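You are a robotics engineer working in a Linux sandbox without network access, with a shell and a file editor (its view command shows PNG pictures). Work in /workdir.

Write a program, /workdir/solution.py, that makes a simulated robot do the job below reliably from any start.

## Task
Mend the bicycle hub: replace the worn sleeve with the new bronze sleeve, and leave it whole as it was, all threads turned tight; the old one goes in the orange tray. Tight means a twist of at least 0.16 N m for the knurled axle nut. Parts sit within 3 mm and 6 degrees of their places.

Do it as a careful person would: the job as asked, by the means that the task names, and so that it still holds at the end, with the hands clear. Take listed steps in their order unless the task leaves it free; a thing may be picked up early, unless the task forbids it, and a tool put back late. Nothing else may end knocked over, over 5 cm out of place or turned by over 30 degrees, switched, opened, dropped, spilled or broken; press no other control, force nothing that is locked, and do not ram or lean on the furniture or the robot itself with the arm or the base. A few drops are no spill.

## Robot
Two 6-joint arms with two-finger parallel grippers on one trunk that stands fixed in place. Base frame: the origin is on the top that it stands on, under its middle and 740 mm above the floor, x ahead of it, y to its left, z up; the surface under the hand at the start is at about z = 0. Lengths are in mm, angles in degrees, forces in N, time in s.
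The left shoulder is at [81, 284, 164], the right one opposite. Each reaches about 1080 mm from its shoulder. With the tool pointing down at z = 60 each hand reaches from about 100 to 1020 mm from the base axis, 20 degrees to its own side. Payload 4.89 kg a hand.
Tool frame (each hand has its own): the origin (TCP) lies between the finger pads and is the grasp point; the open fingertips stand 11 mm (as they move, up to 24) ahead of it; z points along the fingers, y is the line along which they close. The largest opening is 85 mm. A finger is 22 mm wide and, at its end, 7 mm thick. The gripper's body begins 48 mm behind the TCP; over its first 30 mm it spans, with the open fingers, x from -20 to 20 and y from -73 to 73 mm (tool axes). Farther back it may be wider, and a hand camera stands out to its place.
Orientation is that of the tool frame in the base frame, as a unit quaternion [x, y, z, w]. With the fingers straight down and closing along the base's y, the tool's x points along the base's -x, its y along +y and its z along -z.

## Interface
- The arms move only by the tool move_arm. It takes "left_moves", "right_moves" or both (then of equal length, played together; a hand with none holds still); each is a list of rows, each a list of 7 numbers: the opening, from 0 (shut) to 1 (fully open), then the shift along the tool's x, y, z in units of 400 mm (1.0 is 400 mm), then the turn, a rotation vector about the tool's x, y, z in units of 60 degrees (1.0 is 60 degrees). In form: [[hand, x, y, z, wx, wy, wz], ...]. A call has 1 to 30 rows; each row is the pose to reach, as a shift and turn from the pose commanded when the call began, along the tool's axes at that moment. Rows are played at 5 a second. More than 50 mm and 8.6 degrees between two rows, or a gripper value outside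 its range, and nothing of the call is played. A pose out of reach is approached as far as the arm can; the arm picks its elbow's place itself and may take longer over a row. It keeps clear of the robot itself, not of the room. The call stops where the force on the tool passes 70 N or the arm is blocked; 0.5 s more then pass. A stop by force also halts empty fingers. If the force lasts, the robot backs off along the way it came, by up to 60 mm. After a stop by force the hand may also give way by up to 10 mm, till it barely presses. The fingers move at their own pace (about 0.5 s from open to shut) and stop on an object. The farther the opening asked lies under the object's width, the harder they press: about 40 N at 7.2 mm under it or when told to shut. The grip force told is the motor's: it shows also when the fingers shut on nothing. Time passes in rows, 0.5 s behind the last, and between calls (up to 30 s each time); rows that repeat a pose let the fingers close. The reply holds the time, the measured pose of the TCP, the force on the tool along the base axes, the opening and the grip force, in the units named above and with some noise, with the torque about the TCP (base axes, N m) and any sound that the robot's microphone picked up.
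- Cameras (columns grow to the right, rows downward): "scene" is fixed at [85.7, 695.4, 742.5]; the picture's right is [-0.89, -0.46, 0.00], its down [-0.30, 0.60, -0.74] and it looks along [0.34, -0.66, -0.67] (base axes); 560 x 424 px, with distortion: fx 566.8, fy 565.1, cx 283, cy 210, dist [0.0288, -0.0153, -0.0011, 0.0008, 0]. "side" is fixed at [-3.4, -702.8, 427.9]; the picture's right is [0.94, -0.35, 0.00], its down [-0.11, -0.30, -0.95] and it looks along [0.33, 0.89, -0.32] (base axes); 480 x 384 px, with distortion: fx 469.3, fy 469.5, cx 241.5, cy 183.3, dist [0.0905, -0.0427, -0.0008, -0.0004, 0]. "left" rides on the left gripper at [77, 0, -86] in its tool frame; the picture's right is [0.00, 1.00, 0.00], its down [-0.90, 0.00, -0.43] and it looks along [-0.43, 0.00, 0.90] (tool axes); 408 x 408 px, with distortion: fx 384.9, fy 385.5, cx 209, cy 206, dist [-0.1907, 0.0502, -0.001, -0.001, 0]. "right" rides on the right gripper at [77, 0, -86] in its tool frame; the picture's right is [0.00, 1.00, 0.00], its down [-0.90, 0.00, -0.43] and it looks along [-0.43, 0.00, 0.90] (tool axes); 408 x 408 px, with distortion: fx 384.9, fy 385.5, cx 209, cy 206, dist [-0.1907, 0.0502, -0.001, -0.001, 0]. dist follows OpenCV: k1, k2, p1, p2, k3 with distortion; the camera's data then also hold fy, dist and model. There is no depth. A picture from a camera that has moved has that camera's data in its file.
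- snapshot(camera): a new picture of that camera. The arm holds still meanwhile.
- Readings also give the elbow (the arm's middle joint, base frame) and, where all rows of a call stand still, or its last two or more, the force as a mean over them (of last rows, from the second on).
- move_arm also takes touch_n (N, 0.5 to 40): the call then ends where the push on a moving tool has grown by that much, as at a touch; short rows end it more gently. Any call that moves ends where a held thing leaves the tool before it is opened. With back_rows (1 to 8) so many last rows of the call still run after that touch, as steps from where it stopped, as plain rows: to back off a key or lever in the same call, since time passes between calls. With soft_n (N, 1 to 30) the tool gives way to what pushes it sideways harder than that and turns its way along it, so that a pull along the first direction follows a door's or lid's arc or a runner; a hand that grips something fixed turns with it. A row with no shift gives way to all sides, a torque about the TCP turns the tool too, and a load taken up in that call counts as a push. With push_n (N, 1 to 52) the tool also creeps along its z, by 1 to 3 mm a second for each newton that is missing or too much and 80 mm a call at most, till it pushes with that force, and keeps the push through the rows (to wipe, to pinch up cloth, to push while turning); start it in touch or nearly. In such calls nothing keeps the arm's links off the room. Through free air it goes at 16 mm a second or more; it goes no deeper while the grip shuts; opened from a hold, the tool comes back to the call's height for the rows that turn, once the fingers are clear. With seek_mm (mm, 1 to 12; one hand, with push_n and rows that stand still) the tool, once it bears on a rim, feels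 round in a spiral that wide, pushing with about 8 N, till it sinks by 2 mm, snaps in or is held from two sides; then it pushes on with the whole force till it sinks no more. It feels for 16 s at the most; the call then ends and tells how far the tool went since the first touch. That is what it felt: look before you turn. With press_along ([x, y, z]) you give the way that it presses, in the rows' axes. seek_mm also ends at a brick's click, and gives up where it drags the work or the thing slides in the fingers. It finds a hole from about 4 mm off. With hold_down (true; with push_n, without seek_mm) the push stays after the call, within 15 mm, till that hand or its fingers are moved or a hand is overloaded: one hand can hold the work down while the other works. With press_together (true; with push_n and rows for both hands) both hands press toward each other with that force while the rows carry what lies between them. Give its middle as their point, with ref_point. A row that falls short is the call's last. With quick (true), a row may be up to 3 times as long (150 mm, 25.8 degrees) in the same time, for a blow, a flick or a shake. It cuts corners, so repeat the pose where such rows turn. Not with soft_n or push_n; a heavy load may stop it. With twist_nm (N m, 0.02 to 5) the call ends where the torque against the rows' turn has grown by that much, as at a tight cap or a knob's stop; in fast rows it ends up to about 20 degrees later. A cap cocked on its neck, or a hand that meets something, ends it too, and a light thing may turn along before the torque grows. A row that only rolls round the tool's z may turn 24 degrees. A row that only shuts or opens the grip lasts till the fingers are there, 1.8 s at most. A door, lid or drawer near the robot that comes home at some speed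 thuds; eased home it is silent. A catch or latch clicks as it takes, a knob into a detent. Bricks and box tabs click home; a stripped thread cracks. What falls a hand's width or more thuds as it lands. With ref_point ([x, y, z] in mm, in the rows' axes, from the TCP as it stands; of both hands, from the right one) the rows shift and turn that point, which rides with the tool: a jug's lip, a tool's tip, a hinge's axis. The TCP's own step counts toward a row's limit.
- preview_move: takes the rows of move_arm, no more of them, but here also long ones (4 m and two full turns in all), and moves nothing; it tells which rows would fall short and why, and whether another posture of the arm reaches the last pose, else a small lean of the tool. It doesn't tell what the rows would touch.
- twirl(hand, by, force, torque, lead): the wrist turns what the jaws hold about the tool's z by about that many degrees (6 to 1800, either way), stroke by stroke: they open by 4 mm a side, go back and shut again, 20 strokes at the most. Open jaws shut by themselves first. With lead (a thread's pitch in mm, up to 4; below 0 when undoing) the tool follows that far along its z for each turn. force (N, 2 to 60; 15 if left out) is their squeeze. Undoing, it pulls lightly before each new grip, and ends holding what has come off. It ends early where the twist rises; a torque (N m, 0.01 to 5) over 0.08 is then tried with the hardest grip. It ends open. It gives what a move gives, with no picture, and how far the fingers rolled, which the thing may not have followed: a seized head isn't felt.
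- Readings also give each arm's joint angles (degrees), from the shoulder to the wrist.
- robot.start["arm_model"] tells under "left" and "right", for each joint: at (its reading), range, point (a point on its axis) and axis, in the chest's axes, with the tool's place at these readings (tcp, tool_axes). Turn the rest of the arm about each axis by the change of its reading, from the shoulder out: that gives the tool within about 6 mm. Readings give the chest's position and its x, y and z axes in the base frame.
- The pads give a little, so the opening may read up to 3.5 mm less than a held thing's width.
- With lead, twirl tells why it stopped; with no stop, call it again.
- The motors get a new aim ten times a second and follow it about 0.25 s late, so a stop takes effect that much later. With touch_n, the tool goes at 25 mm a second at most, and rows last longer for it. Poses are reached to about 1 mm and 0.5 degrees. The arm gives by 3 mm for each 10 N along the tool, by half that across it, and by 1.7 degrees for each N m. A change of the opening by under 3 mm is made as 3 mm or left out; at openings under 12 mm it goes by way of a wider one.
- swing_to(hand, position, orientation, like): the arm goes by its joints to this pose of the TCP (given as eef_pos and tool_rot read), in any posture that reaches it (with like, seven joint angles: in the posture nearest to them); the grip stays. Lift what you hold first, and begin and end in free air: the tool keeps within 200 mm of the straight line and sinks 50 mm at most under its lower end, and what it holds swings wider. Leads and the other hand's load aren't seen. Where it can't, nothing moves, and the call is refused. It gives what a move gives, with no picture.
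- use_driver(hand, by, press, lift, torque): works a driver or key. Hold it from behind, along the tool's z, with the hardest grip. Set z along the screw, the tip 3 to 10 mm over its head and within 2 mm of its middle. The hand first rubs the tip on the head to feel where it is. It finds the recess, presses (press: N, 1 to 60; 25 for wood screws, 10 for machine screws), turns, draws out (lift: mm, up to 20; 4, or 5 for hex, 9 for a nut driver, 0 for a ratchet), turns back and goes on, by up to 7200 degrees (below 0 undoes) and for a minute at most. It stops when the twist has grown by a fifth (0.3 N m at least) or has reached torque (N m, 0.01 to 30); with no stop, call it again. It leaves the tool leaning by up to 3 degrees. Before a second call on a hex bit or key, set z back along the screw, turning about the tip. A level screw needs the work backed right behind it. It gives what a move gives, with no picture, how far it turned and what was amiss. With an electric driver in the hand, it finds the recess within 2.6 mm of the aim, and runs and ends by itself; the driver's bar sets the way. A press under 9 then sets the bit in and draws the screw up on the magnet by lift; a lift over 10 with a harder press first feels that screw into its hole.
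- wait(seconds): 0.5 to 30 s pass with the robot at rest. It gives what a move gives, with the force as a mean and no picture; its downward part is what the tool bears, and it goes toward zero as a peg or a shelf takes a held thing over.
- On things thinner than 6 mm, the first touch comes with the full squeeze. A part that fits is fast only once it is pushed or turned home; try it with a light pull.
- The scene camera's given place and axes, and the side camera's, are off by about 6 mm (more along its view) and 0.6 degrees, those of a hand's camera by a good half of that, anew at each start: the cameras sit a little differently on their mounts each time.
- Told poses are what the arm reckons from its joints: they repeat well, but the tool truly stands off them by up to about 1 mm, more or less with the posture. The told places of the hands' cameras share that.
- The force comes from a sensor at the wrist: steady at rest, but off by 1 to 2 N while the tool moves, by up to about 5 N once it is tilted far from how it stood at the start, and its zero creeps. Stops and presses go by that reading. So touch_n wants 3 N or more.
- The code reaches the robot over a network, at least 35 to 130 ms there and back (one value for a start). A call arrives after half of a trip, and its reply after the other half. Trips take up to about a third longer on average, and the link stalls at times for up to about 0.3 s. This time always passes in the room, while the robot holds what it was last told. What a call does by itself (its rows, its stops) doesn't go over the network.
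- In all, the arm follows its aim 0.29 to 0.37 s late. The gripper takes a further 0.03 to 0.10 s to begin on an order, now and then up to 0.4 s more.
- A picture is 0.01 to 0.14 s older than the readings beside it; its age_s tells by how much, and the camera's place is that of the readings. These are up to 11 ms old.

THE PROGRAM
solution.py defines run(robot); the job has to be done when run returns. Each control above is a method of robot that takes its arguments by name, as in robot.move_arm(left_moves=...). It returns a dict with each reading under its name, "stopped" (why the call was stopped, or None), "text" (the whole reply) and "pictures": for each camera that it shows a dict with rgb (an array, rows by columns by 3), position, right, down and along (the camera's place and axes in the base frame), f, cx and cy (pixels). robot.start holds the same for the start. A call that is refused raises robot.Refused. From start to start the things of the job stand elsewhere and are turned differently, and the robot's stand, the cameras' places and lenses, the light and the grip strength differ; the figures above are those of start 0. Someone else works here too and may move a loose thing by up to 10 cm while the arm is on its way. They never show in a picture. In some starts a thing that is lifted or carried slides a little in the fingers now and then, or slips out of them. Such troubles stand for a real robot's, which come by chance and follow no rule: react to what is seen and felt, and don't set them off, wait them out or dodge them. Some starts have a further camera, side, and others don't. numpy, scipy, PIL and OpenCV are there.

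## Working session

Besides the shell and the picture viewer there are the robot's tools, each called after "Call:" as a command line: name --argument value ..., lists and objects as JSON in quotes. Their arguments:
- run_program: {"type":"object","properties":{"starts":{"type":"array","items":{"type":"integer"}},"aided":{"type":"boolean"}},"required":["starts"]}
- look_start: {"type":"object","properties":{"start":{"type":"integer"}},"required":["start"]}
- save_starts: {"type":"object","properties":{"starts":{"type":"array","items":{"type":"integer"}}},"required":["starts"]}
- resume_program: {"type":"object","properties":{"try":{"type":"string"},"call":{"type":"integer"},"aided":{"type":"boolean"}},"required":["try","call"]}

Start 0 reads:
t: 0.0
left_eef_pos: [443.8, 342.6, 417.7]
left_tool_rot: [0.0, 1.0, 0.0, 0.0]
left_force: [0.0, 0.0, 0.0]
left_ft_torque: [-0.01, 0.0, 0.0]
left_gripper_width: 85.2
left_grip_force: 0.0
left_joint angles: [-8.6, -15.6, 0.0, 92.9, 77.3, 90.0, -8.6]
left_elbow: [-52.0, 396.1, 573.0]
right_eef_pos: [560.1, -36.7, 373.6]
right_tool_rot: [0.0, 1.0, 0.0, 0.001]
right_force: [0.1, 0.1, 0.1]
right_ft_torque: [-0.02, 0.01, 0.0]
right_gripper_width: 85.2
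right_grip_force: 0.0
right_joint angles: [25.2, 17.2, 0.0, 66.1, 83.4, 90.0, 25.1]
right_elbow: [171.0, -360.1, 570.0]
chest position: [0.0, 0.1, 163.9]
chest axes: [[1.0, 0.0004, 0.0], [-0.0004, 1.0, 0.0], [0.0, 0.0, 1.0]]
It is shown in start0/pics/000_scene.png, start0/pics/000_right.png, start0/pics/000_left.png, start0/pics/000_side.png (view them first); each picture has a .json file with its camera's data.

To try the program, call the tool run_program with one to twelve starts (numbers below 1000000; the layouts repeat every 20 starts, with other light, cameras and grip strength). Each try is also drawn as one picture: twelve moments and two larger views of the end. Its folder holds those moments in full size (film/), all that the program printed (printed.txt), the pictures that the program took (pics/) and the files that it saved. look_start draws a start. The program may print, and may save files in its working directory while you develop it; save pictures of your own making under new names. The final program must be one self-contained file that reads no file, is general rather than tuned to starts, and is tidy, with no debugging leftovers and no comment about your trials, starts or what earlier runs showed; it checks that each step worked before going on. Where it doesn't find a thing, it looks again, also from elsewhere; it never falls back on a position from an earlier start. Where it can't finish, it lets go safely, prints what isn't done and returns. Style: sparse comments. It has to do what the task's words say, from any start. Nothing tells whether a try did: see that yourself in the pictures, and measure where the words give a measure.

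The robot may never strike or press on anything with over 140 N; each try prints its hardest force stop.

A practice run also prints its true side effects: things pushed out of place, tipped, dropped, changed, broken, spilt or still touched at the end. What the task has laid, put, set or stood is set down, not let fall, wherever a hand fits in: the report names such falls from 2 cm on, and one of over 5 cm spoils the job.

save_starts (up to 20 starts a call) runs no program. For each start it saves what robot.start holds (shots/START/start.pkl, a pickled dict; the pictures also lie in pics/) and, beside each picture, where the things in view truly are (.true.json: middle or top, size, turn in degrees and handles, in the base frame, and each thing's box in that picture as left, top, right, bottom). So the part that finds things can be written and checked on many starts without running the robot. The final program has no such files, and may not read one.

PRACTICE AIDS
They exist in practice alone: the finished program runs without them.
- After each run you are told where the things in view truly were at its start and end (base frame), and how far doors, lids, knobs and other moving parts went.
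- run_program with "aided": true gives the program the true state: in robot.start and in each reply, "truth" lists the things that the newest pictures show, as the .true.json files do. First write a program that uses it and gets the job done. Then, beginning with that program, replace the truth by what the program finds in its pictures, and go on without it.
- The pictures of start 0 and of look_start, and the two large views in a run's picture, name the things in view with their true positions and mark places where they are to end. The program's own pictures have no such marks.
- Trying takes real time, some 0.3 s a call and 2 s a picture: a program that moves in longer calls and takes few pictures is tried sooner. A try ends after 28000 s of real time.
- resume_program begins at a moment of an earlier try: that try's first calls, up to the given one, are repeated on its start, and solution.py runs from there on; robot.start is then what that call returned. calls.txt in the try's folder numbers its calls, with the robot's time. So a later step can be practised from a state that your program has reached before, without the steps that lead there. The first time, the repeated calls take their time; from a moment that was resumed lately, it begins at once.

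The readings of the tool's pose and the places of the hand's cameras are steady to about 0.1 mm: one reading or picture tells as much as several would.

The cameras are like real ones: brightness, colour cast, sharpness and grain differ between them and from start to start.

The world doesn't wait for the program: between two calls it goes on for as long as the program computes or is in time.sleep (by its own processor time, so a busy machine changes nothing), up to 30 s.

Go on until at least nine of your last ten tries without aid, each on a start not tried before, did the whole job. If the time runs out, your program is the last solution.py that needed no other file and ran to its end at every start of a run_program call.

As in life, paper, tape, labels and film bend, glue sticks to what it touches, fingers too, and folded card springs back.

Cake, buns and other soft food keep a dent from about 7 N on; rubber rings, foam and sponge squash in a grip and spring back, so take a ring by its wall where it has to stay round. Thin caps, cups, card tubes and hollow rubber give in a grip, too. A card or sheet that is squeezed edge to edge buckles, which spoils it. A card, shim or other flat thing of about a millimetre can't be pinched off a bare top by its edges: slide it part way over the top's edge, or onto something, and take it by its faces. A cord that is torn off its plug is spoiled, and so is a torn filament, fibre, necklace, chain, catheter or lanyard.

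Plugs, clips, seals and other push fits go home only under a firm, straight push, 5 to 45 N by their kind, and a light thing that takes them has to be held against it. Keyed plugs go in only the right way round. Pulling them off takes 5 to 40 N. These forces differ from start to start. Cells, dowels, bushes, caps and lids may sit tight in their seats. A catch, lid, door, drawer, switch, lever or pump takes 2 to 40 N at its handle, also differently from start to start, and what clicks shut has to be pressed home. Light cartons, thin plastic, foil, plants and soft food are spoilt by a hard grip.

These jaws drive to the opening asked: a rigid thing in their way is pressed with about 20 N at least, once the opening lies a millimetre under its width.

```bash
cd /workdir; ls -laR . | head -50; cat start0/pics/*.json; nproc; free -g; python3 -c "import cv2, scipy, numpy; print(cv2.__version__, scipy.__version__, numpy.__version__)"
```

```text
.:
total 16
drwxr-xr-x  4 agent agent 4096 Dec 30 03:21 .
drwxr-xr-x 22 root  root  4096 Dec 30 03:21 ..
drwxr-xr-x  2 agent agent 4096 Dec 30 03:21 pics
drwxr-xr-x  3 agent agent 4096 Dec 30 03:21 start0

./pics:
total 8
drwxr-xr-x 2 agent agent 4096 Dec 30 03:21 .
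drwxr-xr-x 4 agent agent 4096 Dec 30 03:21 ..

./start0:
total 12
drwxr-xr-x 3 agent agent 4096 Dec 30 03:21 .
drwxr-xr-x 4 agent agent 4096 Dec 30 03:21 ..
drwxr-xr-x 2 agent agent 4096 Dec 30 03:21 pics

./start0/pics:
total 1012
drwxr-xr-x 2 agent agent   4096 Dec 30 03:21 .
drwxr-xr-x 3 agent agent   4096 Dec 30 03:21 ..
-rw-r--r-- 1 agent agent    268 Jan  1  1970 000_left.json
-rw-r--r-- 1 agent agent 214617 Jan  1  1970 000_left.png
-rw-r--r-- 1 agent agent    271 Jan  1  1970 000_right.json
-rw-r--r-- 1 agent agent 209712 Jan  1  1970 000_right.png
-rw-r--r-- 1 agent agent    274 Jan  1  1970 000_scene.json
-rw-r--r-- 1 agent agent 322209 Jan  1  1970 000_scene.png
-rw-r--r-- 1 agent agent    275 Jan  1  1970 000_side.json
-rw-r--r-- 1 agent agent 254514 Jan  1  1970 000_side.png
{"position": [367.1, 342.3, 503.3], "right": [-0.001, 1.0, -0.0003], "down": [0.9019, 0.0011, 0.432], "along": [0.432, 0.0002, -0.9019], "f": 384.9, "cx": 209.0, "cy": 206.0, "fy": 385.5, "dist": [-0.1907, 0.0502, -0.001, -0.001, 0], "model": "radial", "age_s": 0.017}{"position": [482.5, -36.5, 459.3], "right": [-0.0023, 1.0, -0.0001], "down": [0.9015, 0.0022, 0.4327], "along": [0.4327, 0.0009, -0.9016], "f": 384.9, "cx": 209.0, "cy": 206.0, "fy": 385.5, "dist": [-0.1907, 0.0502, -0.001, -0.001, 0], "model": "radial", "age_s": 0.021}{"position": [85.7, 695.4, 742.5], "right": [-0.8903, -0.4555, 0.0], "down": [-0.3048, 0.5957, -0.7431], "along": [0.3385, -0.6615, -0.6692], "f": 566.8, "cx": 283.0, "cy": 210.0, "fy": 565.1, "dist": [0.0288, -0.0153, -0.0011, 0.0008, 0], "model": "radial", "age_s": 0.047}{"position": [-3.4, -702.8, 427.9], "right": [0.9367, -0.3503, 0.0], "down": [-0.1111, -0.2971, -0.9484], "along": [0.3322, 0.8883, -0.3172], "f": 469.3, "cx": 241.5, "cy": 183.3, "fy": 469.5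, "dist": [0.0905, -0.0427, -0.0008, -0.0004, 0], "model": "radial", "age_s": 0.033}2
               total        used        free      shared  buff/cache   available
Mem:               3           0           3           0           0           3
Swap:              0           0           0
4.12.0 1.16.1 2.3.5
```

View /workdir/start0/pics/000_scene.png

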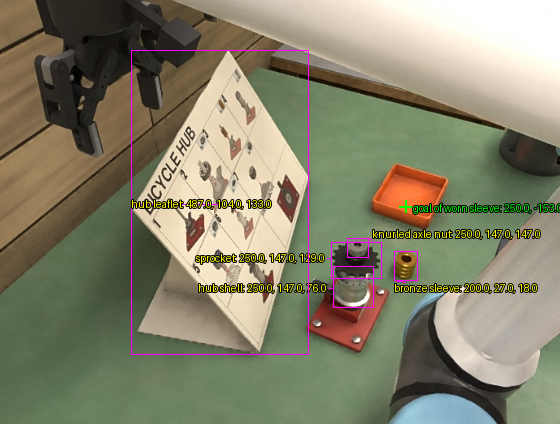

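View /workdir/start0/pics/000_right.png

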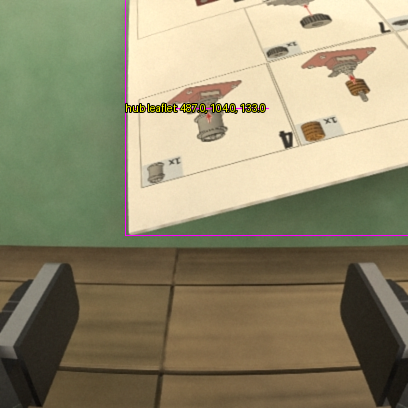

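View /workdir/start0/pics/000_left.png

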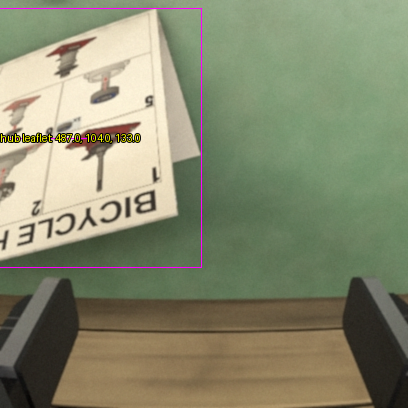

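View /workdir/start0/pics/000_side.png

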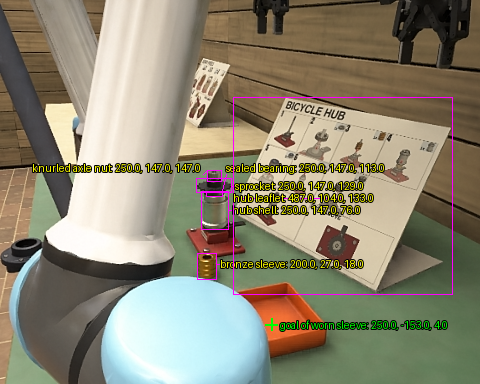

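Call:
save_starts --starts '[0,1,2,3,4,5,6,7,8,9,10,11,12,13,14,15,16,17,18,19]'

```text
shots/0: start.pkl, pics/000_scene.true.json, pics/000_right.true.json, pics/000_left.true.json, pics/000_side.true.json
shots/1: start.pkl, pics/000_scene.true.json, pics/000_right.true.json, pics/000_left.true.json, pics/000_side.true.json
shots/2: start.pkl, pics/000_scene.true.json, pics/000_right.true.json, pics/000_left.true.json, pics/000_side.true.json
shots/3: start.pkl, pics/000_scene.true.json, pics/000_right.true.json, pics/000_left.true.json, pics/000_side.true.json
shots/4: start.pkl, pics/000_scene.true.json, pics/000_right.true.json, pics/000_left.true.json, pics/000_side.true.json
shots/5: start.pkl, pics/000_scene.true.json, pics/000_right.true.json, pics/000_left.true.json, pics/000_side.true.json
shots/6: start.pkl, pics/000_scene.true.json, pics/000_right.true.json, pics/000_left.true.json, pics/000_side.true.json
shots/7: start.pkl, pics/000_scene.true.json, pics/000_right.true.json, pics/000_left.true.json, pics/000_side.true.json
shots/8: start.pkl, pics/000_scene.true.json, pics/000_right.true.json, pics/000_left.true.json, pics/000_side.true.json
shots/9: start.pkl, pics/000_scene.true.json, pics/000_right.true.json, pics/000_left.true.json, pics/000_side.true.json
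shots/10: start.pkl, pics/000_scene.true.json, pics/000_right.true.json, pics/000_left.true.json, pics/000_side.true.json
shots/11: start.pkl, pics/000_scene.true.json, pics/000_right.true.json, pics/000_left.true.json, pics/000_side.true.json
shots/12: start.pkl, pics/000_scene.true.json, pics/000_right.true.json, pics/000_left.true.json, pics/000_side.true.json
shots/13: start.pkl, pics/000_scene.true.json, pics/000_right.true.json, pics/000_left.true.json, pics/000_side.true.json
shots/14: start.pkl, pics/000_scene.true.json, pics/000_right.true.json, pics/000_left.true.json, pics/000_side.true.json
shots/15: start.pkl, pics/000_scene.true.json, pics/000_right.true.json, pics/000_left.true.json, pics/000_side.true.json
shots/16: start.pkl, pics/000_scene.true.json, pics/000_right.true.json, pics/000_left.true.json, pics/000_side.true.json
shots/17: start.pkl, pics/000_scene.true.json, pics/000_right.true.json, pics/000_left.true.json, pics/000_side.true.json
shots/18: start.pkl, pics/000_scene.true.json, pics/000_right.true.json, pics/000_left.true.json, pics/000_side.true.json
shots/19: start.pkl, pics/000_scene.true.json, pics/000_right.true.json, pics/000_left.true.json, pics/000_side.true.json
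```

```bash
cd /workdir; ls shots/0 shots/0/pics; cat shots/0/pics/000_scene.true.json; echo; cat shots/0/pics/000_side.true.json; echo; python3 -c "
import pickle
d=pickle.load(open('shots/0/start.pkl','rb'))
for k,v in d.items():
    if k=='pictures':
        for c,p in v.items(): print(c,{a:(b if a!='rgb' else b.shape) for a,b in p.items()})
    else: print(k,repr(v))
"
```

```text
shots/0:
pics
start.pkl

shots/0/pics:
000_left.json
000_left.png
000_left.true.json
000_right.json
000_right.png
000_right.true.json
000_scene.json
000_scene.png
000_scene.true.json
000_side.json
000_side.png
000_side.true.json
{"time_s": 0.0, "things": [{"name": "bronze sleeve", "centre": [200.0, 27.0, 18.0], "size": [33.0, 33.0, 36.0], "yaw": -47.0, "tilt": 0, "foot_top_z": [0.0, 36.0], "box": [394, 251, 417, 280]}, {"name": "hub shell", "centre": [250.0, 147.0, 76.0], "size": [55.0, 55.0, 68.0], "yaw": -90.0, "tilt": 0, "foot_top_z": [42.0, 110.0], "box": [333, 266, 373, 307]}, {"name": "sealed bearing", "centre": [250.0, 147.0, 113.0], "size": [31.0, 31.0, 12.0], "yaw": -90.0, "tilt": 0, "foot_top_z": [107.0, 119.0]}, {"name": "sprocket", "centre": [250.0, 147.0, 129.0], "size": [68.0, 68.0, 20.0], "yaw": -90.0, "tilt": 0, "foot_top_z": [119.0, 139.0], "box": [331, 242, 381, 278]}, {"name": "knurled axle nut", "centre": [250.0, 147.0, 147.0], "size": [27.0, 27.0, 15.0], "yaw": -90.0, "tilt": 0, "foot_top_z": [140.0, 155.0], "box": [347, 238, 368, 257]}, {"name": "orange tray", "top": [250.0, -153.0, 4.0], "size": [114.0, 94.0], "yaw": -90.0}, {"name": "hub leaflet", "centre": [487.0, 104.0, 133.0], "size": [420.0, 193.0, 265.0], "yaw": -74.0, "tilt": 0, "foot_top_z": [0.0, 265.0], "box": [131, 50, 308, 354]}]}
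{"time_s": 0.0, "things": [{"name": "bronze sleeve", "centre": [200.0, 27.0, 18.0], "size": [33.0, 33.0, 36.0], "yaw": -47.0, "tilt": 0, "foot_top_z": [0.0, 36.0], "box": [197, 253, 216, 279]}, {"name": "hub shell", "centre": [250.0, 147.0, 76.0], "size": [55.0, 55.0, 68.0], "yaw": -90.0, "tilt": 0, "foot_top_z": [42.0, 110.0], "box": [201, 191, 228, 229]}, {"name": "sealed bearing", "centre": [250.0, 147.0, 113.0], "size": [31.0, 31.0, 12.0], "yaw": -90.0, "tilt": 0, "foot_top_z": [107.0, 119.0], "box": [206, 191, 222, 196]}, {"name": "sprocket", "centre": [250.0, 147.0, 129.0], "size": [68.0, 68.0, 20.0], "yaw": -90.0, "tilt": 0, "foot_top_z": [119.0, 139.0], "box": [196, 178, 231, 192]}, {"name": "knurled axle nut", "centre": [250.0, 147.0, 147.0], "size": [27.0, 27.0, 15.0], "yaw": -90.0, "tilt": 0, "foot_top_z": [140.0, 155.0], "box": [207, 170, 221, 181]}, {"name": "orange tray", "top": [250.0, -153.0, 4.0], "size": [114.0, 94.0], "yaw": -90.0}, {"name": "hub leaflet", "centre": [487.0, 104.0, 133.0], "size": [420.0, 193.0, 265.0], "yaw": -74.0, "tilt": 0, "foot_top_z": [0.0, 265.0], "box": [233, 97, 452, 294]}]}
stopped None
text 't: 0.0\nleft_eef_pos: [443.8, 342.6, 417.7]\nleft_tool_rot: [0.0, 1.0, 0.0, 0.0]\nleft_force: [0.0, 0.0, 0.0]\nleft_ft_torque: [-0.01, 0.0, 0.0]\nleft_gripper_width: 85.2\nleft_grip_force: 0.0\nleft_joint angles: [-8.6, -15.6, 0.0, 92.9, 77.3, 90.0, -8.6]\nleft_elbow: [-52.0, 396.1, 573.0]\nright_eef_pos: [560.1, -36.7, 373.6]\nright_tool_rot: [0.0, 1.0, 0.0, 0.001]\nright_force: [0.1, 0.1, 0.1]\nright_ft_torque: [-0.02, 0.01, 0.0]\nright_gripper_width: 85.2\nright_grip_force: 0.0\nright_joint angles: [25.2, 17.2, 0.0, 66.1, 83.4, 90.0, 25.1]\nright_elbow: [171.0, -360.1, 570.0]\nchest position: [0.0, 0.1, 163.9]\nchest axes: [[1.0, 0.0004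, 0.0], [-0.0004, 1.0, 0.0], [0.0, 0.0, 1.0]]'
t 0.0
left_eef_pos [443.8, 342.6, 417.7]
left_tool_rot [0.0, 1.0, 0.0, 0.0]
left_force [0.0, 0.0, 0.0]
left_ft_torque [-0.01, 0.0, 0.0]
left_gripper_width 85.2
left_grip_force 0.0
left_joint angles [-8.6, -15.6, 0.0, 92.9, 77.3, 90.0, -8.6]
left_elbow [-52.0, 396.1, 573.0]
right_eef_pos [560.1, -36.7, 373.6]
right_tool_rot [0.0, 1.0, 0.0, 0.001]
right_force [0.1, 0.1, 0.1]
right_ft_torque [-0.02, 0.01, 0.0]
right_gripper_width 85.2
right_grip_force 0.0
right_joint angles [25.2, 17.2, 0.0, 66.1, 83.4, 90.0, 25.1]
right_elbow [171.0, -360.1, 570.0]
chest position [0.0, 0.1, 163.9]
chest axes [[1.0, 0.0004, 0.0], [-0.0004, 1.0, 0.0], [0.0, 0.0, 1.0]]
scene {'position': array([ 85.7, 695.4, 742.5]), 'right': array([-0.8903, -0.4555,  0.    ]), 'down': array([-0.3048,  0.5957, -0.7431]), 'along': array([ 0.3385, -0.6615, -0.6692]), 'f': 566.8, 'cx': 283.0, 'cy': 210.0, 'fy': 565.1, 'dist': array([ 0.0288, -0.0153, -0.0011,  0.0008,  0.    ]), 'model': 'radial', 'age_s': 0.047, 'rgb': (424, 560, 3)}
right {'position': array([482.5, -36.5, 459.3]), 'right': array([-2.3e-03,  1.0e+00, -1.0e-04]), 'down': array([0.9015, 0.0022, 0.4327]), 'along': array([ 4.327e-01,  9.000e-04, -9.016e-01]), 'f': 384.9, 'cx': 209.0, 'cy': 206.0, 'fy': 385.5, 'dist': array([-0.1907,  0.0502, -0.001 , -0.001 ,  0.    ]), 'model': 'radial', 'age_s': 0.021, 'rgb': (408, 408, 3)}
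left {'position': array([367.1, 342.3, 503.3]), 'right': array([-1.e-03,  1.e+00, -3.e-04]), 'down': array([0.9019, 0.0011, 0.432 ]), 'along': array([ 4.320e-01,  2.000e-04, -9.019e-01]), 'f': 384.9, 'cx': 209.0, 'cy': 206.0, 'fy': 385.5, 'dist': array([-0.1907,  0.0502, -0.001 , -0.001 ,  0.    ]), 'model': 'radial', 'age_s': 0.017, 'rgb': (408, 408, 3)}
side {'position': array([  -3.4, -702.8,  427.9]), 'right': array([ 0.9367, -0.3503,  0.    ]), 'down': array([-0.1111, -0.2971, -0.9484]), 'along': array([ 0.3322,  0.8883, -0.3172]), 'f': 469.3, 'cx': 241.5, 'cy': 183.3, 'fy': 469.5, 'dist': array([ 0.0905, -0.0427, -0.0008, -0.0004,  0.    ]), 'model': 'radial', 'age_s': 0.033, 'rgb': (384, 480, 3)}
arm_model {'left': {'at': [-8.55, -15.61, 0.01, 92.87, 77.27, 90.03, -8.59], 'range': [[-170.0, 170.0], [-95.0, 112.0], [0.0, 0.0], [2.0, 164.0], [-66.0, 273.0], [-170.0, 170.0], [-175.0, 175.0]], 'point': [[60.0, 420.0, 0.0], [80.5, 283.5, 0.0], [80.5, 283.5, 0.0], [-52.0, 396.1, 409.4], [326.1, 452.9, 495.8], [344.9, 327.3, 495.8], [443.8, 342.3, 395.8]], 'axis': [[0.0, 0.0, -1.0], [-0.1487, 0.9889, 0.0], [0.0, 0.0, 0.0], [-0.1487, 0.9889, 0.0], [0.1487, -0.9889, 0.0], [0.9889, 0.1487, 0.0], [0.0001, -0.0006, 1.0]], 'slides': [False, False, False, False, False, False, False], 'tcp': [443.8, 342.3, 253.7], 'tool_axes': [[-1.0, 0.0007, 0.0001], [0.0007, 1.0, 0.0006], [-0.0001, 0.0006, -1.0]]}, 'right': {'at': [25.16, 17.23, 0.0, 66.11, 83.39, 90.0, 25.14], 'range': [[-170.0, 170.0], [-95.0, 112.0], [0.0, 0.0], [2.0, 164.0], [-66.0, 273.0], [-170.0, 170.0], [-175.0, 175.0]], 'point': [[60.0, -420.0, 0.0], [1.3, -295.1, 0.0], [1.3, -295.1, 0.0], [170.9, -360.1, 406.0], [523.3, -194.6, 451.5], [469.3, -79.6, 451.5], [559.9, -37.1, 351.6]], 'axis': [[0.0, 0.0, 1.0], [-0.4252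, 0.9051, 0.0], [0.0, 0.0, 0.0], [-0.4252, 0.9051, 0.0], [0.4252, -0.9051, 0.0], [-0.9051, -0.4252, -0.001], [0.0009, 0.0005, -1.0]], 'slides': [False, False, False, False, False, False, False], 'tcp': [560.1, -37.0, 209.5], 'tool_axes': [[-1.0, -0.0004, -0.0009], [-0.0004, 1.0, 0.0005], [0.0009, 0.0005, -1.0]]}}
```

```bash
cd /workdir; python3 -c "
import pickle,json,glob
for s in range(20):
    d=pickle.load(open(f'shots/{s}/start.pkl','rb'))
    th={}
    for f in glob.glob(f'shots/{s}/pics/*.true.json'):
        j=json.load(open(f))
        L=j if isinstance(j,list) else j.get('things',j)
        for t in L:
            th[t['name']]=t
    print(s,list(d['pictures']),d['left_eef_pos'],d['right_eef_pos'],d['pictures']['scene']['position'], d['chest position'])
    for n,t in th.items(): print('    ',{k:v for k,v in t.items() if k!='box'})
" | head -150
```

```text
0 ['scene', 'right', 'left', 'side'] [443.8, 342.6, 417.7] [560.1, -36.7, 373.6] [ 85.7 695.4 742.5] [0.0, 0.1, 163.9]
     {'name': 'bronze sleeve', 'centre': [200.0, 27.0, 18.0], 'size': [33.0, 33.0, 36.0], 'yaw': -47.0, 'tilt': 0, 'foot_top_z': [0.0, 36.0]}
     {'name': 'hub shell', 'centre': [250.0, 147.0, 76.0], 'size': [55.0, 55.0, 68.0], 'yaw': -90.0, 'tilt': 0, 'foot_top_z': [42.0, 110.0]}
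     {'name': 'sealed bearing', 'centre': [250.0, 147.0, 113.0], 'size': [31.0, 31.0, 12.0], 'yaw': -90.0, 'tilt': 0, 'foot_top_z': [107.0, 119.0]}
     {'name': 'sprocket', 'centre': [250.0, 147.0, 129.0], 'size': [68.0, 68.0, 20.0], 'yaw': -90.0, 'tilt': 0, 'foot_top_z': [119.0, 139.0]}
     {'name': 'knurled axle nut', 'centre': [250.0, 147.0, 147.0], 'size': [27.0, 27.0, 15.0], 'yaw': -90.0, 'tilt': 0, 'foot_top_z': [140.0, 155.0]}
     {'name': 'orange tray', 'top': [250.0, -153.0, 4.0], 'size': [114.0, 94.0], 'yaw': -90.0}
     {'name': 'hub leaflet', 'centre': [487.0, 104.0, 133.0], 'size': [420.0, 193.0, 265.0], 'yaw': -74.0, 'tilt': 0, 'foot_top_z': [0.0, 265.0]}
1 ['scene', 'right', 'left', 'side'] [450.9, 332.8, 419.2] [555.6, -74.9, 375.7] [ -98.6 -499.3 1188.6] [-0.1, 0.0, 163.9]
     {'name': 'bronze sleeve', 'centre': [350.0, 138.0, 18.0], 'size': [33.0, 33.0, 36.0], 'yaw': -20.0, 'tilt': 0, 'foot_top_z': [0.0, 36.0]}
     {'name': 'hub shell', 'centre': [250.0, 147.0, 76.0], 'size': [55.0, 55.0, 68.0], 'yaw': -90.0, 'tilt': 0, 'foot_top_z': [42.0, 110.0]}
     {'name': 'sprocket', 'centre': [250.0, 147.0, 129.0], 'size': [68.0, 68.0, 20.0], 'yaw': -90.0, 'tilt': 0, 'foot_top_z': [119.0, 139.0]}
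     {'name': 'knurled axle nut', 'centre': [250.0, 147.0, 147.0], 'size': [27.0, 27.0, 15.0], 'yaw': -90.0, 'tilt': 0, 'foot_top_z': [140.0, 155.0]}
     {'name': 'orange tray', 'top': [250.0, -153.0, 4.0], 'size': [114.0, 94.0], 'yaw': -90.0}
     {'name': 'hub leaflet', 'centre': [557.0, 232.0, 133.0], 'size': [420.0, 193.0, 265.0], 'yaw': -81.0, 'tilt': 0, 'foot_top_z': [0.0, 265.0]}
2 ['scene', 'right', 'left', 'side'] [496.7, 260.8, 384.5] [531.7, -180.3, 386.9] [113.3 424.2 876.3] [0.2, -0.0, 164.0]
     {'name': 'bronze sleeve', 'centre': [392.0, -74.0, 18.0], 'size': [33.0, 33.0, 36.0], 'yaw': 154.0, 'tilt': 0, 'foot_top_z': [0.0, 36.0]}
     {'name': 'hub shell', 'centre': [300.0, 47.0, 76.0], 'size': [55.0, 55.0, 68.0], 'yaw': -90.0, 'tilt': 0, 'foot_top_z': [42.0, 110.0]}
     {'name': 'sprocket', 'centre': [300.0, 47.0, 129.0], 'size': [68.0, 68.0, 20.0], 'yaw': -90.0, 'tilt': 0, 'foot_top_z': [119.0, 139.0]}
     {'name': 'knurled axle nut', 'centre': [300.0, 47.0, 147.0], 'size': [27.0, 27.0, 15.0], 'yaw': -90.0, 'tilt': 0, 'foot_top_z': [140.0, 155.0]}
     {'name': 'orange tray', 'centre': [298.0, -199.0, 15.0], 'size': [130.0, 110.0, 30.0], 'yaw': 17.0, 'tilt': 0, 'foot_top_z': [0.0, 30.0]}
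     {'name': 'hub leaflet', 'centre': [652.0, -5.0, 133.0], 'size': [420.0, 193.0, 265.0], 'yaw': -98.0, 'tilt': 0, 'foot_top_z': [0.0, 265.0]}
3 ['scene', 'right', 'left', 'side'] [555.4, 311.2, 361.3] [533.5, -173.9, 391.5] [133.2 714.9 657.9] [0.0, -0.1, 164.0]
     {'name': 'bronze sleeve', 'centre': [462.0, -5.0, 18.0], 'size': [33.0, 33.0, 36.0], 'yaw': -7.0, 'tilt': 0, 'foot_top_z': [0.0, 36.0]}
     {'name': 'hub shell', 'centre': [300.0, 97.0, 76.0], 'size': [55.0, 55.0, 68.0], 'yaw': -90.0, 'tilt': 0, 'foot_top_z': [42.0, 110.0]}
     {'name': 'sprocket', 'centre': [300.0, 97.0, 129.0], 'size': [68.0, 68.0, 20.0], 'yaw': -90.0, 'tilt': 0, 'foot_top_z': [119.0, 139.0]}
     {'name': 'knurled axle nut', 'centre': [300.0, 97.0, 147.0], 'size': [27.0, 27.0, 15.0], 'yaw': -90.0, 'tilt': 0, 'foot_top_z': [140.0, 155.0]}
     {'name': 'orange tray', 'centre': [300.0, -203.0, 15.0], 'size': [130.0, 110.0, 30.0], 'yaw': -90.0, 'tilt': 0, 'foot_top_z': [0.0, 30.0]}
     {'name': 'hub leaflet', 'centre': [684.0, 77.0, 133.0], 'size': [420.0, 193.0, 265.0], 'yaw': -95.0, 'tilt': 0, 'foot_top_z': [0.0, 265.0]}
4 ['scene', 'right', 'left', 'side'] [447.8, 457.5, 425.9] [387.8, 9.9, 371.6] [ -75.8 -194.4  918.4] [-0.2, 0.1, 164.0]
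     {'name': 'bronze sleeve', 'centre': [154.0, 104.0, 18.0], 'size': [33.0, 33.0, 36.0], 'yaw': 17.0, 'tilt': 0, 'foot_top_z': [0.0, 36.0]}
     {'name': 'hub shell', 'centre': [250.0, 147.0, 76.0], 'size': [55.0, 55.0, 68.0], 'yaw': -90.0, 'tilt': 0, 'foot_top_z': [42.0, 110.0]}
     {'name': 'sprocket', 'centre': [250.0, 147.0, 129.0], 'size': [68.0, 68.0, 20.0], 'yaw': -90.0, 'tilt': 0, 'foot_top_z': [119.0, 139.0]}
     {'name': 'knurled axle nut', 'centre': [250.0, 147.0, 147.0], 'size': [27.0, 27.0, 15.0], 'yaw': -90.0, 'tilt': 0, 'foot_top_z': [140.0, 155.0]}
     {'name': 'orange tray', 'centre': [276.0, -83.0, 15.0], 'size': [130.0, 110.0, 30.0], 'yaw': -35.0, 'tilt': 0, 'foot_top_z': [0.0, 30.0]}
     {'name': 'hub leaflet', 'centre': [584.0, 119.0, 133.0], 'size': [420.0, 193.0, 265.0], 'yaw': -108.0, 'tilt': 0, 'foot_top_z': [0.0, 265.0]}
5 ['scene', 'right', 'left', 'side'] [495.7, 262.7, 392.8] [535.9, -167.1, 339.6] [152.7 689.4 736.1] [-0.0, 0.1, 163.9]
     {'name': 'bronze sleeve', 'centre': [238.0, -28.0, 18.0], 'size': [33.0, 33.0, 36.0], 'yaw': -180.0, 'tilt': 0, 'foot_top_z': [0.0, 36.0]}
     {'name': 'hub shell', 'centre': [200.0, 97.0, 76.0], 'size': [55.0, 55.0, 68.0], 'yaw': -90.0, 'tilt': 0, 'foot_top_z': [42.0, 110.0]}
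     {'name': 'sealed bearing', 'centre': [200.0, 97.0, 113.0], 'size': [31.0, 31.0, 12.0], 'yaw': -90.0, 'tilt': 0, 'foot_top_z': [107.0, 119.0]}
     {'name': 'sprocket', 'centre': [200.0, 97.0, 129.0], 'size': [68.0, 68.0, 20.0], 'yaw': -90.0, 'tilt': 0, 'foot_top_z': [119.0, 139.0]}
     {'name': 'knurled axle nut', 'centre': [200.0, 97.0, 147.0], 'size': [27.0, 27.0, 15.0], 'yaw': -90.0, 'tilt': 0, 'foot_top_z': [140.0, 155.0]}
     {'name': 'orange tray', 'top': [200.0, -203.0, 4.0], 'size': [114.0, 94.0], 'yaw': -90.0}
     {'name': 'hub leaflet', 'centre': [533.0, 199.0, 133.0], 'size': [420.0, 193.0, 265.0], 'yaw': -70.0, 'tilt': 0, 'foot_top_z': [0.0, 265.0]}
6 ['scene', 'right', 'left', 'side'] [419.9, 444.0, 328.8] [557.6, -64.6, 359.0] [ 468.7 -541.2  649.5] [0.1, 0.1, 164.1]
     {'name': 'bronze sleeve', 'centre': [133.0, -2.0, 18.0], 'size': [33.0, 33.0, 36.0], 'yaw': 147.0, 'tilt': 0, 'foot_top_z': [0.0, 36.0]}
     {'name': 'hub shell', 'centre': [250.0, 147.0, 76.0], 'size': [55.0, 55.0, 68.0], 'yaw': -90.0, 'tilt': 0, 'foot_top_z': [42.0, 110.0]}
     {'name': 'sprocket', 'centre': [250.0, 147.0, 129.0], 'size': [68.0, 68.0, 20.0], 'yaw': -90.0, 'tilt': 0, 'foot_top_z': [119.0, 139.0]}
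     {'name': 'knurled axle nut', 'centre': [250.0, 147.0, 147.0], 'size': [27.0, 27.0, 15.0], 'yaw': -90.0, 'tilt': 0, 'foot_top_z': [140.0, 155.0]}
     {'name': 'orange tray', 'centre': [329.0, -69.0, 15.0], 'size': [130.0, 110.0, 30.0], 'yaw': -133.0, 'tilt': 0, 'foot_top_z': [0.0, 30.0]}
     {'name': 'hub leaflet', 'centre': [505.0, 244.0, 133.0], 'size': [420.0, 193.0, 265.0], 'yaw': -91.0, 'tilt': 0, 'foot_top_z': [0.0, 265.0]}
7 ['scene', 'right', 'left', 'side'] [365.2, 534.3, 362.9] [388.7, -1.5, 376.3] [-271.3 -383.4 1127. ] [-0.0, 0.3, 164.0]
     {'name': 'bronze sleeve', 'centre': [120.0, 153.0, 18.0], 'size': [33.0, 33.0, 36.0], 'yaw': -67.0, 'tilt': 0, 'foot_top_z': [0.0, 36.0]}
     {'name': 'hub shell', 'centre': [200.0, 147.0, 76.0], 'size': [55.0, 55.0, 68.0], 'yaw': -90.0, 'tilt': 0, 'foot_top_z': [42.0, 110.0]}
     {'name': 'sprocket', 'centre': [200.0, 147.0, 129.0], 'size': [68.0, 68.0, 20.0], 'yaw': -90.0, 'tilt': 0, 'foot_top_z': [119.0, 139.0]}
     {'name': 'knurled axle nut', 'centre': [200.0, 147.0, 147.0], 'size': [27.0, 27.0, 15.0], 'yaw': -90.0, 'tilt': 0, 'foot_top_z': [140.0, 155.0]}
     {'name': 'orange tray', 'centre': [253.0, -14.0, 15.0], 'size': [130.0, 110.0, 30.0], 'yaw': 70.0, 'tilt': 0, 'foot_top_z': [0.0, 30.0]}
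     {'name': 'hub leaflet', 'centre': [542.0, 86.0, 133.0], 'size': [420.0, 193.0, 265.0], 'yaw': -100.0, 'tilt': 0, 'foot_top_z': [0.0, 265.0]}
8 ['scene', 'right', 'left', 'side'] [463.5, 316.6, 384.5] [538.9, -155.2, 330.5] [-91.1 939.  876.6] [0.0, -0.0, 163.9]
     {'name': 'bronze sleeve', 'centre': [217.0, 204.0, 18.0], 'size': [33.0, 33.0, 36.0], 'yaw': -118.0, 'tilt': 0, 'foot_top_z': [0.0, 36.0]}
     {'name': 'hub shell', 'centre': [250.0, 97.0, 76.0], 'size': [55.0, 55.0, 68.0], 'yaw': -90.0, 'tilt': 0, 'foot_top_z': [42.0, 110.0]}
     {'name': 'sprocket', 'centre': [250.0, 97.0, 129.0], 'size': [68.0, 68.0, 20.0], 'yaw': -90.0, 'tilt': 0, 'foot_top_z': [119.0, 139.0]}
     {'name': 'knurled axle nut', 'centre': [250.0, 97.0, 147.0], 'size': [27.0, 27.0, 15.0], 'yaw': -90.0, 'tilt': 0, 'foot_top_z': [140.0, 155.0]}
     {'name': 'orange tray', 'centre': [250.0, -203.0, 15.0], 'size': [130.0, 110.0, 30.0], 'yaw': -90.0, 'tilt': 0, 'foot_top_z': [0.0, 30.0]}
     {'name': 'hub leaflet', 'centre': [528.0, 96.0, 133.0], 'size': [420.0, 193.0, 265.0], 'yaw': -90.0, 'tilt': 0, 'foot_top_z': [0.0, 265.0]}
9 ['scene', 'right', 'left', 'side'] [583.1, 470.0, 332.6] [379.7, -81.1, 424.1] [-102.8  -10.4  832.8] [-0.0, 0.0, 163.9]
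     {'name': 'bronze sleeve', 'centre': [215.0, -25.0, 18.0], 'size': [33.0, 33.0, 36.0], 'yaw': 99.0, 'tilt': 0, 'foot_top_z': [0.0, 36.0]}
     {'name': 'hub shell', 'centre': [200.0, 97.0, 76.0], 'size': [55.0, 55.0, 68.0], 'yaw': -90.0, 'tilt': 0, 'foot_top_z': [42.0, 110.0]}
     {'name': 'sprocket', 'centre': [200.0, 97.0, 129.0], 'size': [68.0, 68.0, 20.0], 'yaw': -90.0, 'tilt': 0, 'foot_top_z': [119.0, 139.0]}
     {'name': 'knurled axle nut', 'centre': [200.0, 97.0, 147.0], 'size': [27.0, 27.0, 15.0], 'yaw': -90.0, 'tilt': 0, 'foot_top_z': [140.0, 155.0]}
     {'name': 'orange tray', 'top': [200.0, -203.0, 4.0], 'size': [114.0, 94.0], 'yaw': -90.0}
     {'name': 'hub leaflet', 'centre': [437.0, 25.0, 133.0], 'size': [420.0, 193.0, 265.0], 'yaw': -83.0, 'tilt': 0, 'foot_top_z': [0.0, 265.0]}
10 ['scene', 'right', 'left', 'side'] [517.7, 216.3, 406.3] [510.6, -232.4, 350.1] [123.  628.3 693.1] [0.0, 0.1, 164.1]
     {'name': 'bronze sleeve', 'centre': [310.0, 168.0, 18.0], 'size': [33.0, 33.0, 36.0], 'yaw': 29.0, 'tilt': 0, 'foot_top_z': [0.0, 36.0]}
     {'name': 'hub shell', 'centre': [300.0, 47.0, 76.0], 'size': [55.0, 55.0, 68.0], 'yaw': -90.0, 'tilt': 0, 'foot_top_z': [42.0, 110.0]}
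     {'name': 'sprocket', 'centre': [300.0, 47.0, 129.0], 'size': [68.0, 68.0, 20.0], 'yaw': -90.0, 'tilt': 0, 'foot_top_z': [119.0, 139.0]}
     {'name': 'knurled axle nut', 'centre': [300.0, 47.0, 147.0], 'size': [27.0, 27.0, 15.0], 'yaw': -90.0, 'tilt': 0, 'foot_top_z': [140.0, 155.0]}
     {'name': 'orange tray', 'centre': [300.0, -253.0, 15.0], 'size': [130.0, 110.0, 30.0], 'yaw': -90.0, 'tilt': 0, 'foot_top_z': [0.0, 30.0]}
     {'name': 'hub leaflet', 'centre': [603.0, -77.0, 133.0], 'size': [420.0, 193.0, 265.0], 'yaw': -98.0, 'tilt': 0, 'foot_top_z': [0.0, 265.0]}
11 ['scene', 'right', 'left', 'side'] [478.9, 449.2, 347.8] [474.5, -12.0, 417.0] [817.5 205.3 871.3] [-0.1, 0.0, 164.1]
     {'name': 'bronze sleeve', 'centre': [195.0, 47.0, 18.0], 'size': [33.0, 33.0, 36.0], 'yaw': 2.0, 'tilt': 0, 'foot_top_z': [0.0, 36.0]}
     {'name': 'hub shell', 'centre': [250.0, 147.0, 76.0], 'size': [55.0, 55.0, 68.0], 'yaw': -90.0, 'tilt': 0, 'foot_top_z': [42.0, 110.0]}
     {'name': 'sprocket', 'centre': [250.0, 147.0, 129.0], 'size': [68.0, 68.0, 20.0], 'yaw': -90.0, 'tilt': 0, 'foot_top_z': [119.0, 139.0]}
     {'name': 'knurled axle nut', 'centre': [250.0, 147.0, 147.0], 'size': [27.0, 27.0, 15.0], 'yaw': -90.0, 'tilt': 0, 'foot_top_z': [140.0, 155.0]}
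     {'name': 'orange tray', 'top': [250.0, -153.0, 4.0], 'size': [114.0, 94.0], 'yaw': -90.0}
     {'name': 'hub leaflet', 'centre': [575.0, 234.0, 133.0], 'size': [420.0, 193.0, 265.0], 'yaw': -84.0, 'tilt': 0, 'foot_top_z': [0.0, 265.0]}
12 ['scene', 'right', 'left', 'side'] [516.0, 359.8, 381.7] [469.7, -65.7, 426.5] [-328.8 -294.3  687. ] [0.1, 0.1, 164.0]
     {'name': 'bronze sleeve', 'centre': [196.0, 223.0, 18.0], 'size': [33.0, 33.0, 36.0], 'yaw': 111.0, 'tilt': 0, 'foot_top_z': [0.0, 36.0]}
     {'name': 'hub shell', 'centre': [200.0, 97.0, 76.0], 'size': [55.0, 55.0, 68.0], 'yaw': -90.0, 'tilt': 0, 'foot_top_z': [42.0, 110.0]}
     {'name': 'sprocket', 'centre': [200.0, 97.0, 129.0], 'size': [68.0, 68.0, 20.0], 'yaw': -90.0, 'tilt': 0, 'foot_top_z': [119.0, 139.0]}
     {'name': 'knurled axle nut', 'centre': [200.0, 97.0, 147.0], 'size': [27.0, 27.0, 15.0], 'yaw': -90.0, 'tilt': 0, 'foot_top_z': [140.0, 155.0]}
     {'name': 'orange tray', 'top': [235.0, -62.0, 4.0], 'size': [114.0, 94.0], 'yaw': 8.0}
     {'name': 'hub leaflet', 'centre': [499.0, 110.0, 133.0], 'size': [420.0, 193.0, 265.0], 'yaw': -107.0, 'tilt': 0, 'foot_top_z': [0.0, 265.0]}
13 ['scene', 'right', 'left', 'side'] [524.2, 200.2, 349.7] [513.7, -226.3, 415.1] [601.3 962.8 845.4] [0.0, -0.2, 164.1]
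     {'name': 'bronze sleeve', 'centre': [266.0, 89.0, 18.0], 'size': [33.0, 33.0, 36.0], 'yaw': 124.0, 'tilt': 0, 'foot_top_z': [0.0, 36.0]}
     {'name': 'hub shell', 'centre': [150.0, 47.0, 76.0], 'size': [55.0, 55.0, 68.0], 'yaw': -90.0, 'tilt': 0, 'foot_top_z': [42.0, 110.0]}
     {'name': 'sprocket', 'centre': [150.0, 47.0, 129.0], 'size': [68.0, 68.0, 20.0], 'yaw': -90.0, 'tilt': 0, 'foot_top_z': [119.0, 139.0]}
     {'name': 'knurled axle nut', 'centre': [150.0, 47.0, 147.0], 'size': [27.0, 27.0, 15.0], 'yaw': -90.0, 'tilt': 0, 'foot_top_z': [140.0, 155.0]}
     {'name': 'orange tray', 'top': [90.0, -154.0, 4.0], 'size': [114.0, 94.0], 'yaw': -104.0}
     {'name': 'hub leaflet', 'centre': [511.0, -18.0, 133.0], 'size': [420.0, 193.0, 265.0], 'yaw': -102.0, 'tilt': 0, 'foot_top_z': [0.0, 265.0]}
14 ['scene', 'right', 'left', 'side'] [548.4, 493.0, 397.4] [470.0, -65.0, 437.2] [ 85.6 909.9 779.6] [-0.0, 0.1, 163.9]
     {'name': 'bronze sleeve', 'centre': [371.0, -41.0, 18.0], 'size': [33.0, 33.0, 36.0], 'yaw': 108.0, 'tilt': 0, 'foot_top_z': [0.0, 36.0]}
     {'name': 'hub shell', 'centre': [250.0, 97.0, 76.0], 'size': [55.0, 55.0, 68.0], 'yaw': -90.0, 'tilt': 0, 'foot_top_z': [42.0, 110.0]}
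     {'name': 'sprocket', 'centre': [250.0, 97.0, 129.0], 'size': [68.0, 68.0, 20.0], 'yaw': -90.0, 'tilt': 0, 'foot_top_z': [119.0, 139.0]}
     {'name': 'knurled axle nut', 'centre': [250.0, 97.0, 147.0], 'size': [27.0, 27.0, 15.0], 'yaw': -90.0, 'tilt': 0, 'foot_top_z': [140.0, 155.0]}
     {'name': 'hub leaflet', 'centre': [591.0, 60.0, 133.0], 'size': [420.0, 193.0, 265.0], 'yaw': -94.0, 'tilt': 0, 'foot_top_z': [0.0, 265.0]}
15 ['scene', 'right', 'left', 'side'] [451.2, 333.6, 428.4] [474.4, 11.9, 416.3] [177.7 743.8 726.4] [-0.2, 0.2, 164.0]
     {'name': 'bronze sleeve', 'centre': [165.0, 170.0, 18.0], 'size': [33.0, 33.0, 36.0], 'yaw': -33.0, 'tilt': 0, 'foot_top_z': [0.0, 36.0]}
     {'name': 'hub shell', 'centre': [250.0, 147.0, 76.0], 'size': [55.0, 55.0, 68.0], 'yaw': -90.0, 'tilt': 0, 'foot_top_z': [42.0, 110.0]}
     {'name': 'sprocket', 'centre': [250.0, 147.0, 129.0], 'size': [68.0, 68.0, 20.0], 'yaw': -90.0, 'tilt': 0, 'foot_top_z': [119.0, 139.0]}
     {'name': 'knurled axle nut', 'centre': [250.0, 147.0, 147.0], 'size': [27.0, 27.0, 15.0], 'yaw': -90.0, 'tilt': 0, 'foot_top_z': [140.0, 155.0]}
     {'name': 'orange tray', 'top': [250.0, -153.0, 4.0], 'size': [114.0, 94.0], 'yaw': -90.0}
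     {'name': 'hub leaflet', 'centre': [535.0, 175.0, 133.0], 'size': [420.0, 193.0, 265.0], 'yaw': -101.0, 'tilt': 0, 'foot_top_z': [0.0, 265.0]}
16 ['scene', 'right', 'left', 'side'] [474.4, 422.6, 353.3] [471.3, -55.7, 396.9] [ 313.5 -941.8  825.1] [-0.1, -0.1, 164.1]
     {'name': 'bronze sleeve', 'centre': [169.0, 20.0, 18.0], 'size': [33.0, 33.0, 36.0], 'yaw': -96.0, 'tilt': 0, 'foot_top_z': [0.0, 36.0]}
     {'name': 'hub shell', 'centre': [250.0, 147.0, 76.0], 'size': [55.0, 55.0, 68.0], 'yaw': -90.0, 'tilt': 0, 'foot_top_z': [42.0, 110.0]}
     {'name': 'sprocket', 'centre': [250.0, 147.0, 129.0], 'size': [68.0, 68.0, 20.0], 'yaw': -90.0, 'tilt': 0, 'foot_top_z': [119.0, 139.0]}
     {'name': 'knurled axle nut', 'centre': [250.0, 147.0, 147.0], 'size': [27.0, 27.0, 15.0], 'yaw': -90.0, 'tilt': 0, 'foot_top_z': [140.0, 155.0]}
     {'name': 'orange tray', 'top': [250.0, -153.0, 4.0], 'size': [114.0, 94.0], 'yaw': -90.0}
     {'name': 'hub leaflet', 'centre': [521.0, 266.0, 133.0], 'size': [420.0, 193.0, 265.0], 'yaw': -86.0, 'tilt': 0, 'foot_top_z': [0.0, 265.0]}
17 ['scene', 'right', 'left', 'side'] [436.9, 415.4, 330.0] [559.9, -39.3, 350.6] [882.3 373.9 772. ] [0.1, 0.1, 163.9]
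     {'name': 'bronze sleeve', 'centre': [228.0, -24.0, 18.0], 'size': [33.0, 33.0, 36.0], 'yaw': -84.0, 'tilt': 0, 'foot_top_z': [0.0, 36.0]}
     {'name': 'hub shell', 'centre': [250.0, 147.0, 76.0], 'size': [55.0, 55.0, 68.0], 'yaw': -90.0, 'tilt': 0, 'foot_top_z': [42.0, 110.0]}
     {'name': 'sealed bearing', 'centre': [250.0, 147.0, 113.0], 'size': [31.0, 31.0, 12.0], 'yaw': -90.0, 'tilt': 0, 'foot_top_z': [107.0, 119.0]}
     {'name': 'sprocket', 'centre': [250.0, 147.0, 129.0], 'size': [68.0, 68.0, 20.0], 'yaw': -90.0, 'tilt': 0, 'foot_top_z': [119.0, 139.0]}
     {'name': 'knurled axle nut', 'centre': [250.0, 147.0, 147.0], 'size': [27.0, 27.0, 15.0], 'yaw': -90.0, 'tilt': 0, 'foot_top_z': [140.0, 155.0]}
     {'name': 'orange tray', 'top': [250.0, -153.0, 4.0], 'size': [114.0, 94.0], 'yaw': -90.0}
     {'name': 'hub leaflet', 'centre': [597.0, 177.0, 133.0], 'size': [420.0, 193.0, 265.0], 'yaw': -80.0, 'tilt': 0, 'foot_top_z': [0.0, 265.0]}
18 ['scene', 'right', 'left', 'side'] [501.6, 528.2, 368.9] [474.6, -11.6, 402.3] [889.2 517.9 773.1] [0.1, 0.0, 164.1]
     {'name': 'bronze sleeve', 'centre': [361.0, 116.0, 18.0], 'size': [33.0, 33.0, 36.0], 'yaw': -169.0, 'tilt': 0, 'foot_top_z': [0.0, 36.0]}
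     {'name': 'hub shell', 'centre': [250.0, 147.0, 76.0], 'size': [55.0, 55.0, 68.0], 'yaw': -90.0, 'tilt': 0, 'foot_top_z': [42.0, 110.0]}
     {'name': 'sealed bearing', 'centre': [250.0, 147.0, 113.0], 'size': [31.0, 31.0, 12.0], 'yaw': -90.0, 'tilt': 0, 'foot_top_z': [107.0, 119.0]}
     {'name': 'sprocket', 'centre': [250.0, 147.0, 129.0], 'size': [68.0, 68.0, 20.0], 'yaw': -90.0, 'tilt': 0, 'foot_top_z': [119.0, 139.0]}
     {'name': 'knurled axle nut', 'centre': [250.0, 147.0, 147.0], 'size': [27.0, 27.0, 15.0], 'yaw': -90.0, 'tilt': 0, 'foot_top_z': [140.0, 155.0]}
     {'name': 'orange tray', 'top': [250.0, -153.0, 4.0], 'size': [114.0, 94.0], 'yaw': -90.0}
     {'name': 'hub leaflet', 'centre': [583.0, 89.0, 133.0], 'size': [420.0, 193.0, 265.0], 'yaw': -81.0, 'tilt': 0, 'foot_top_z': [0.0, 265.0]}
19 ['scene', 'right', 'left', 'side'] [486.6, 479.4, 411.2] [560.7, -19.2, 367.8] [831.7 589.5 763.4] [0.0, -0.0, 164.0]
     {'name': 'bronze sleeve', 'centre': [96.0, 21.0, 18.0], 'size': [33.0, 33.0, 36.0], 'yaw': -170.0, 'tilt': 0, 'foot_top_z': [0.0, 36.0]}
     {'name': 'hub shell', 'centre': [250.0, 147.0, 76.0], 'size': [55.0, 55.0, 68.0], 'yaw': -90.0, 'tilt': 0, 'foot_top_z': [42.0, 110.0]}
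     {'name': 'sealed bearing', 'centre': [250.0, 147.0, 113.0], 'size': [31.0, 31.0, 12.0], 'yaw': -90.0, 'tilt': 0, 'foot_top_z': [107.0, 119.0]}
     {'name': 'sprocket', 'centre': [250.0, 147.0, 129.0], 'size': [68.0, 68.0, 20.0], 'yaw': -90.0, 'tilt': 0, 'foot_top_z': [119.0, 139.0]}
     {'name': 'knurled axle nut', 'centre': [250.0, 147.0, 147.0], 'size': [27.0, 27.0, 15.0], 'yaw': -90.0, 'tilt': 0, 'foot_top_z': [140.0, 155.0]}
     {'name': 'orange tray', 'top': [250.0, -153.0, 4.0], 'size': [114.0, 94.0], 'yaw': -90.0}
     {'name': 'hub leaflet', 'centre': [492.0, 209.0, 133.0], 'size': [420.0, 193.0, 265.0], 'yaw': -72.0, 'tilt': 0, 'foot_top_z': [0.0, 265.0]}
```

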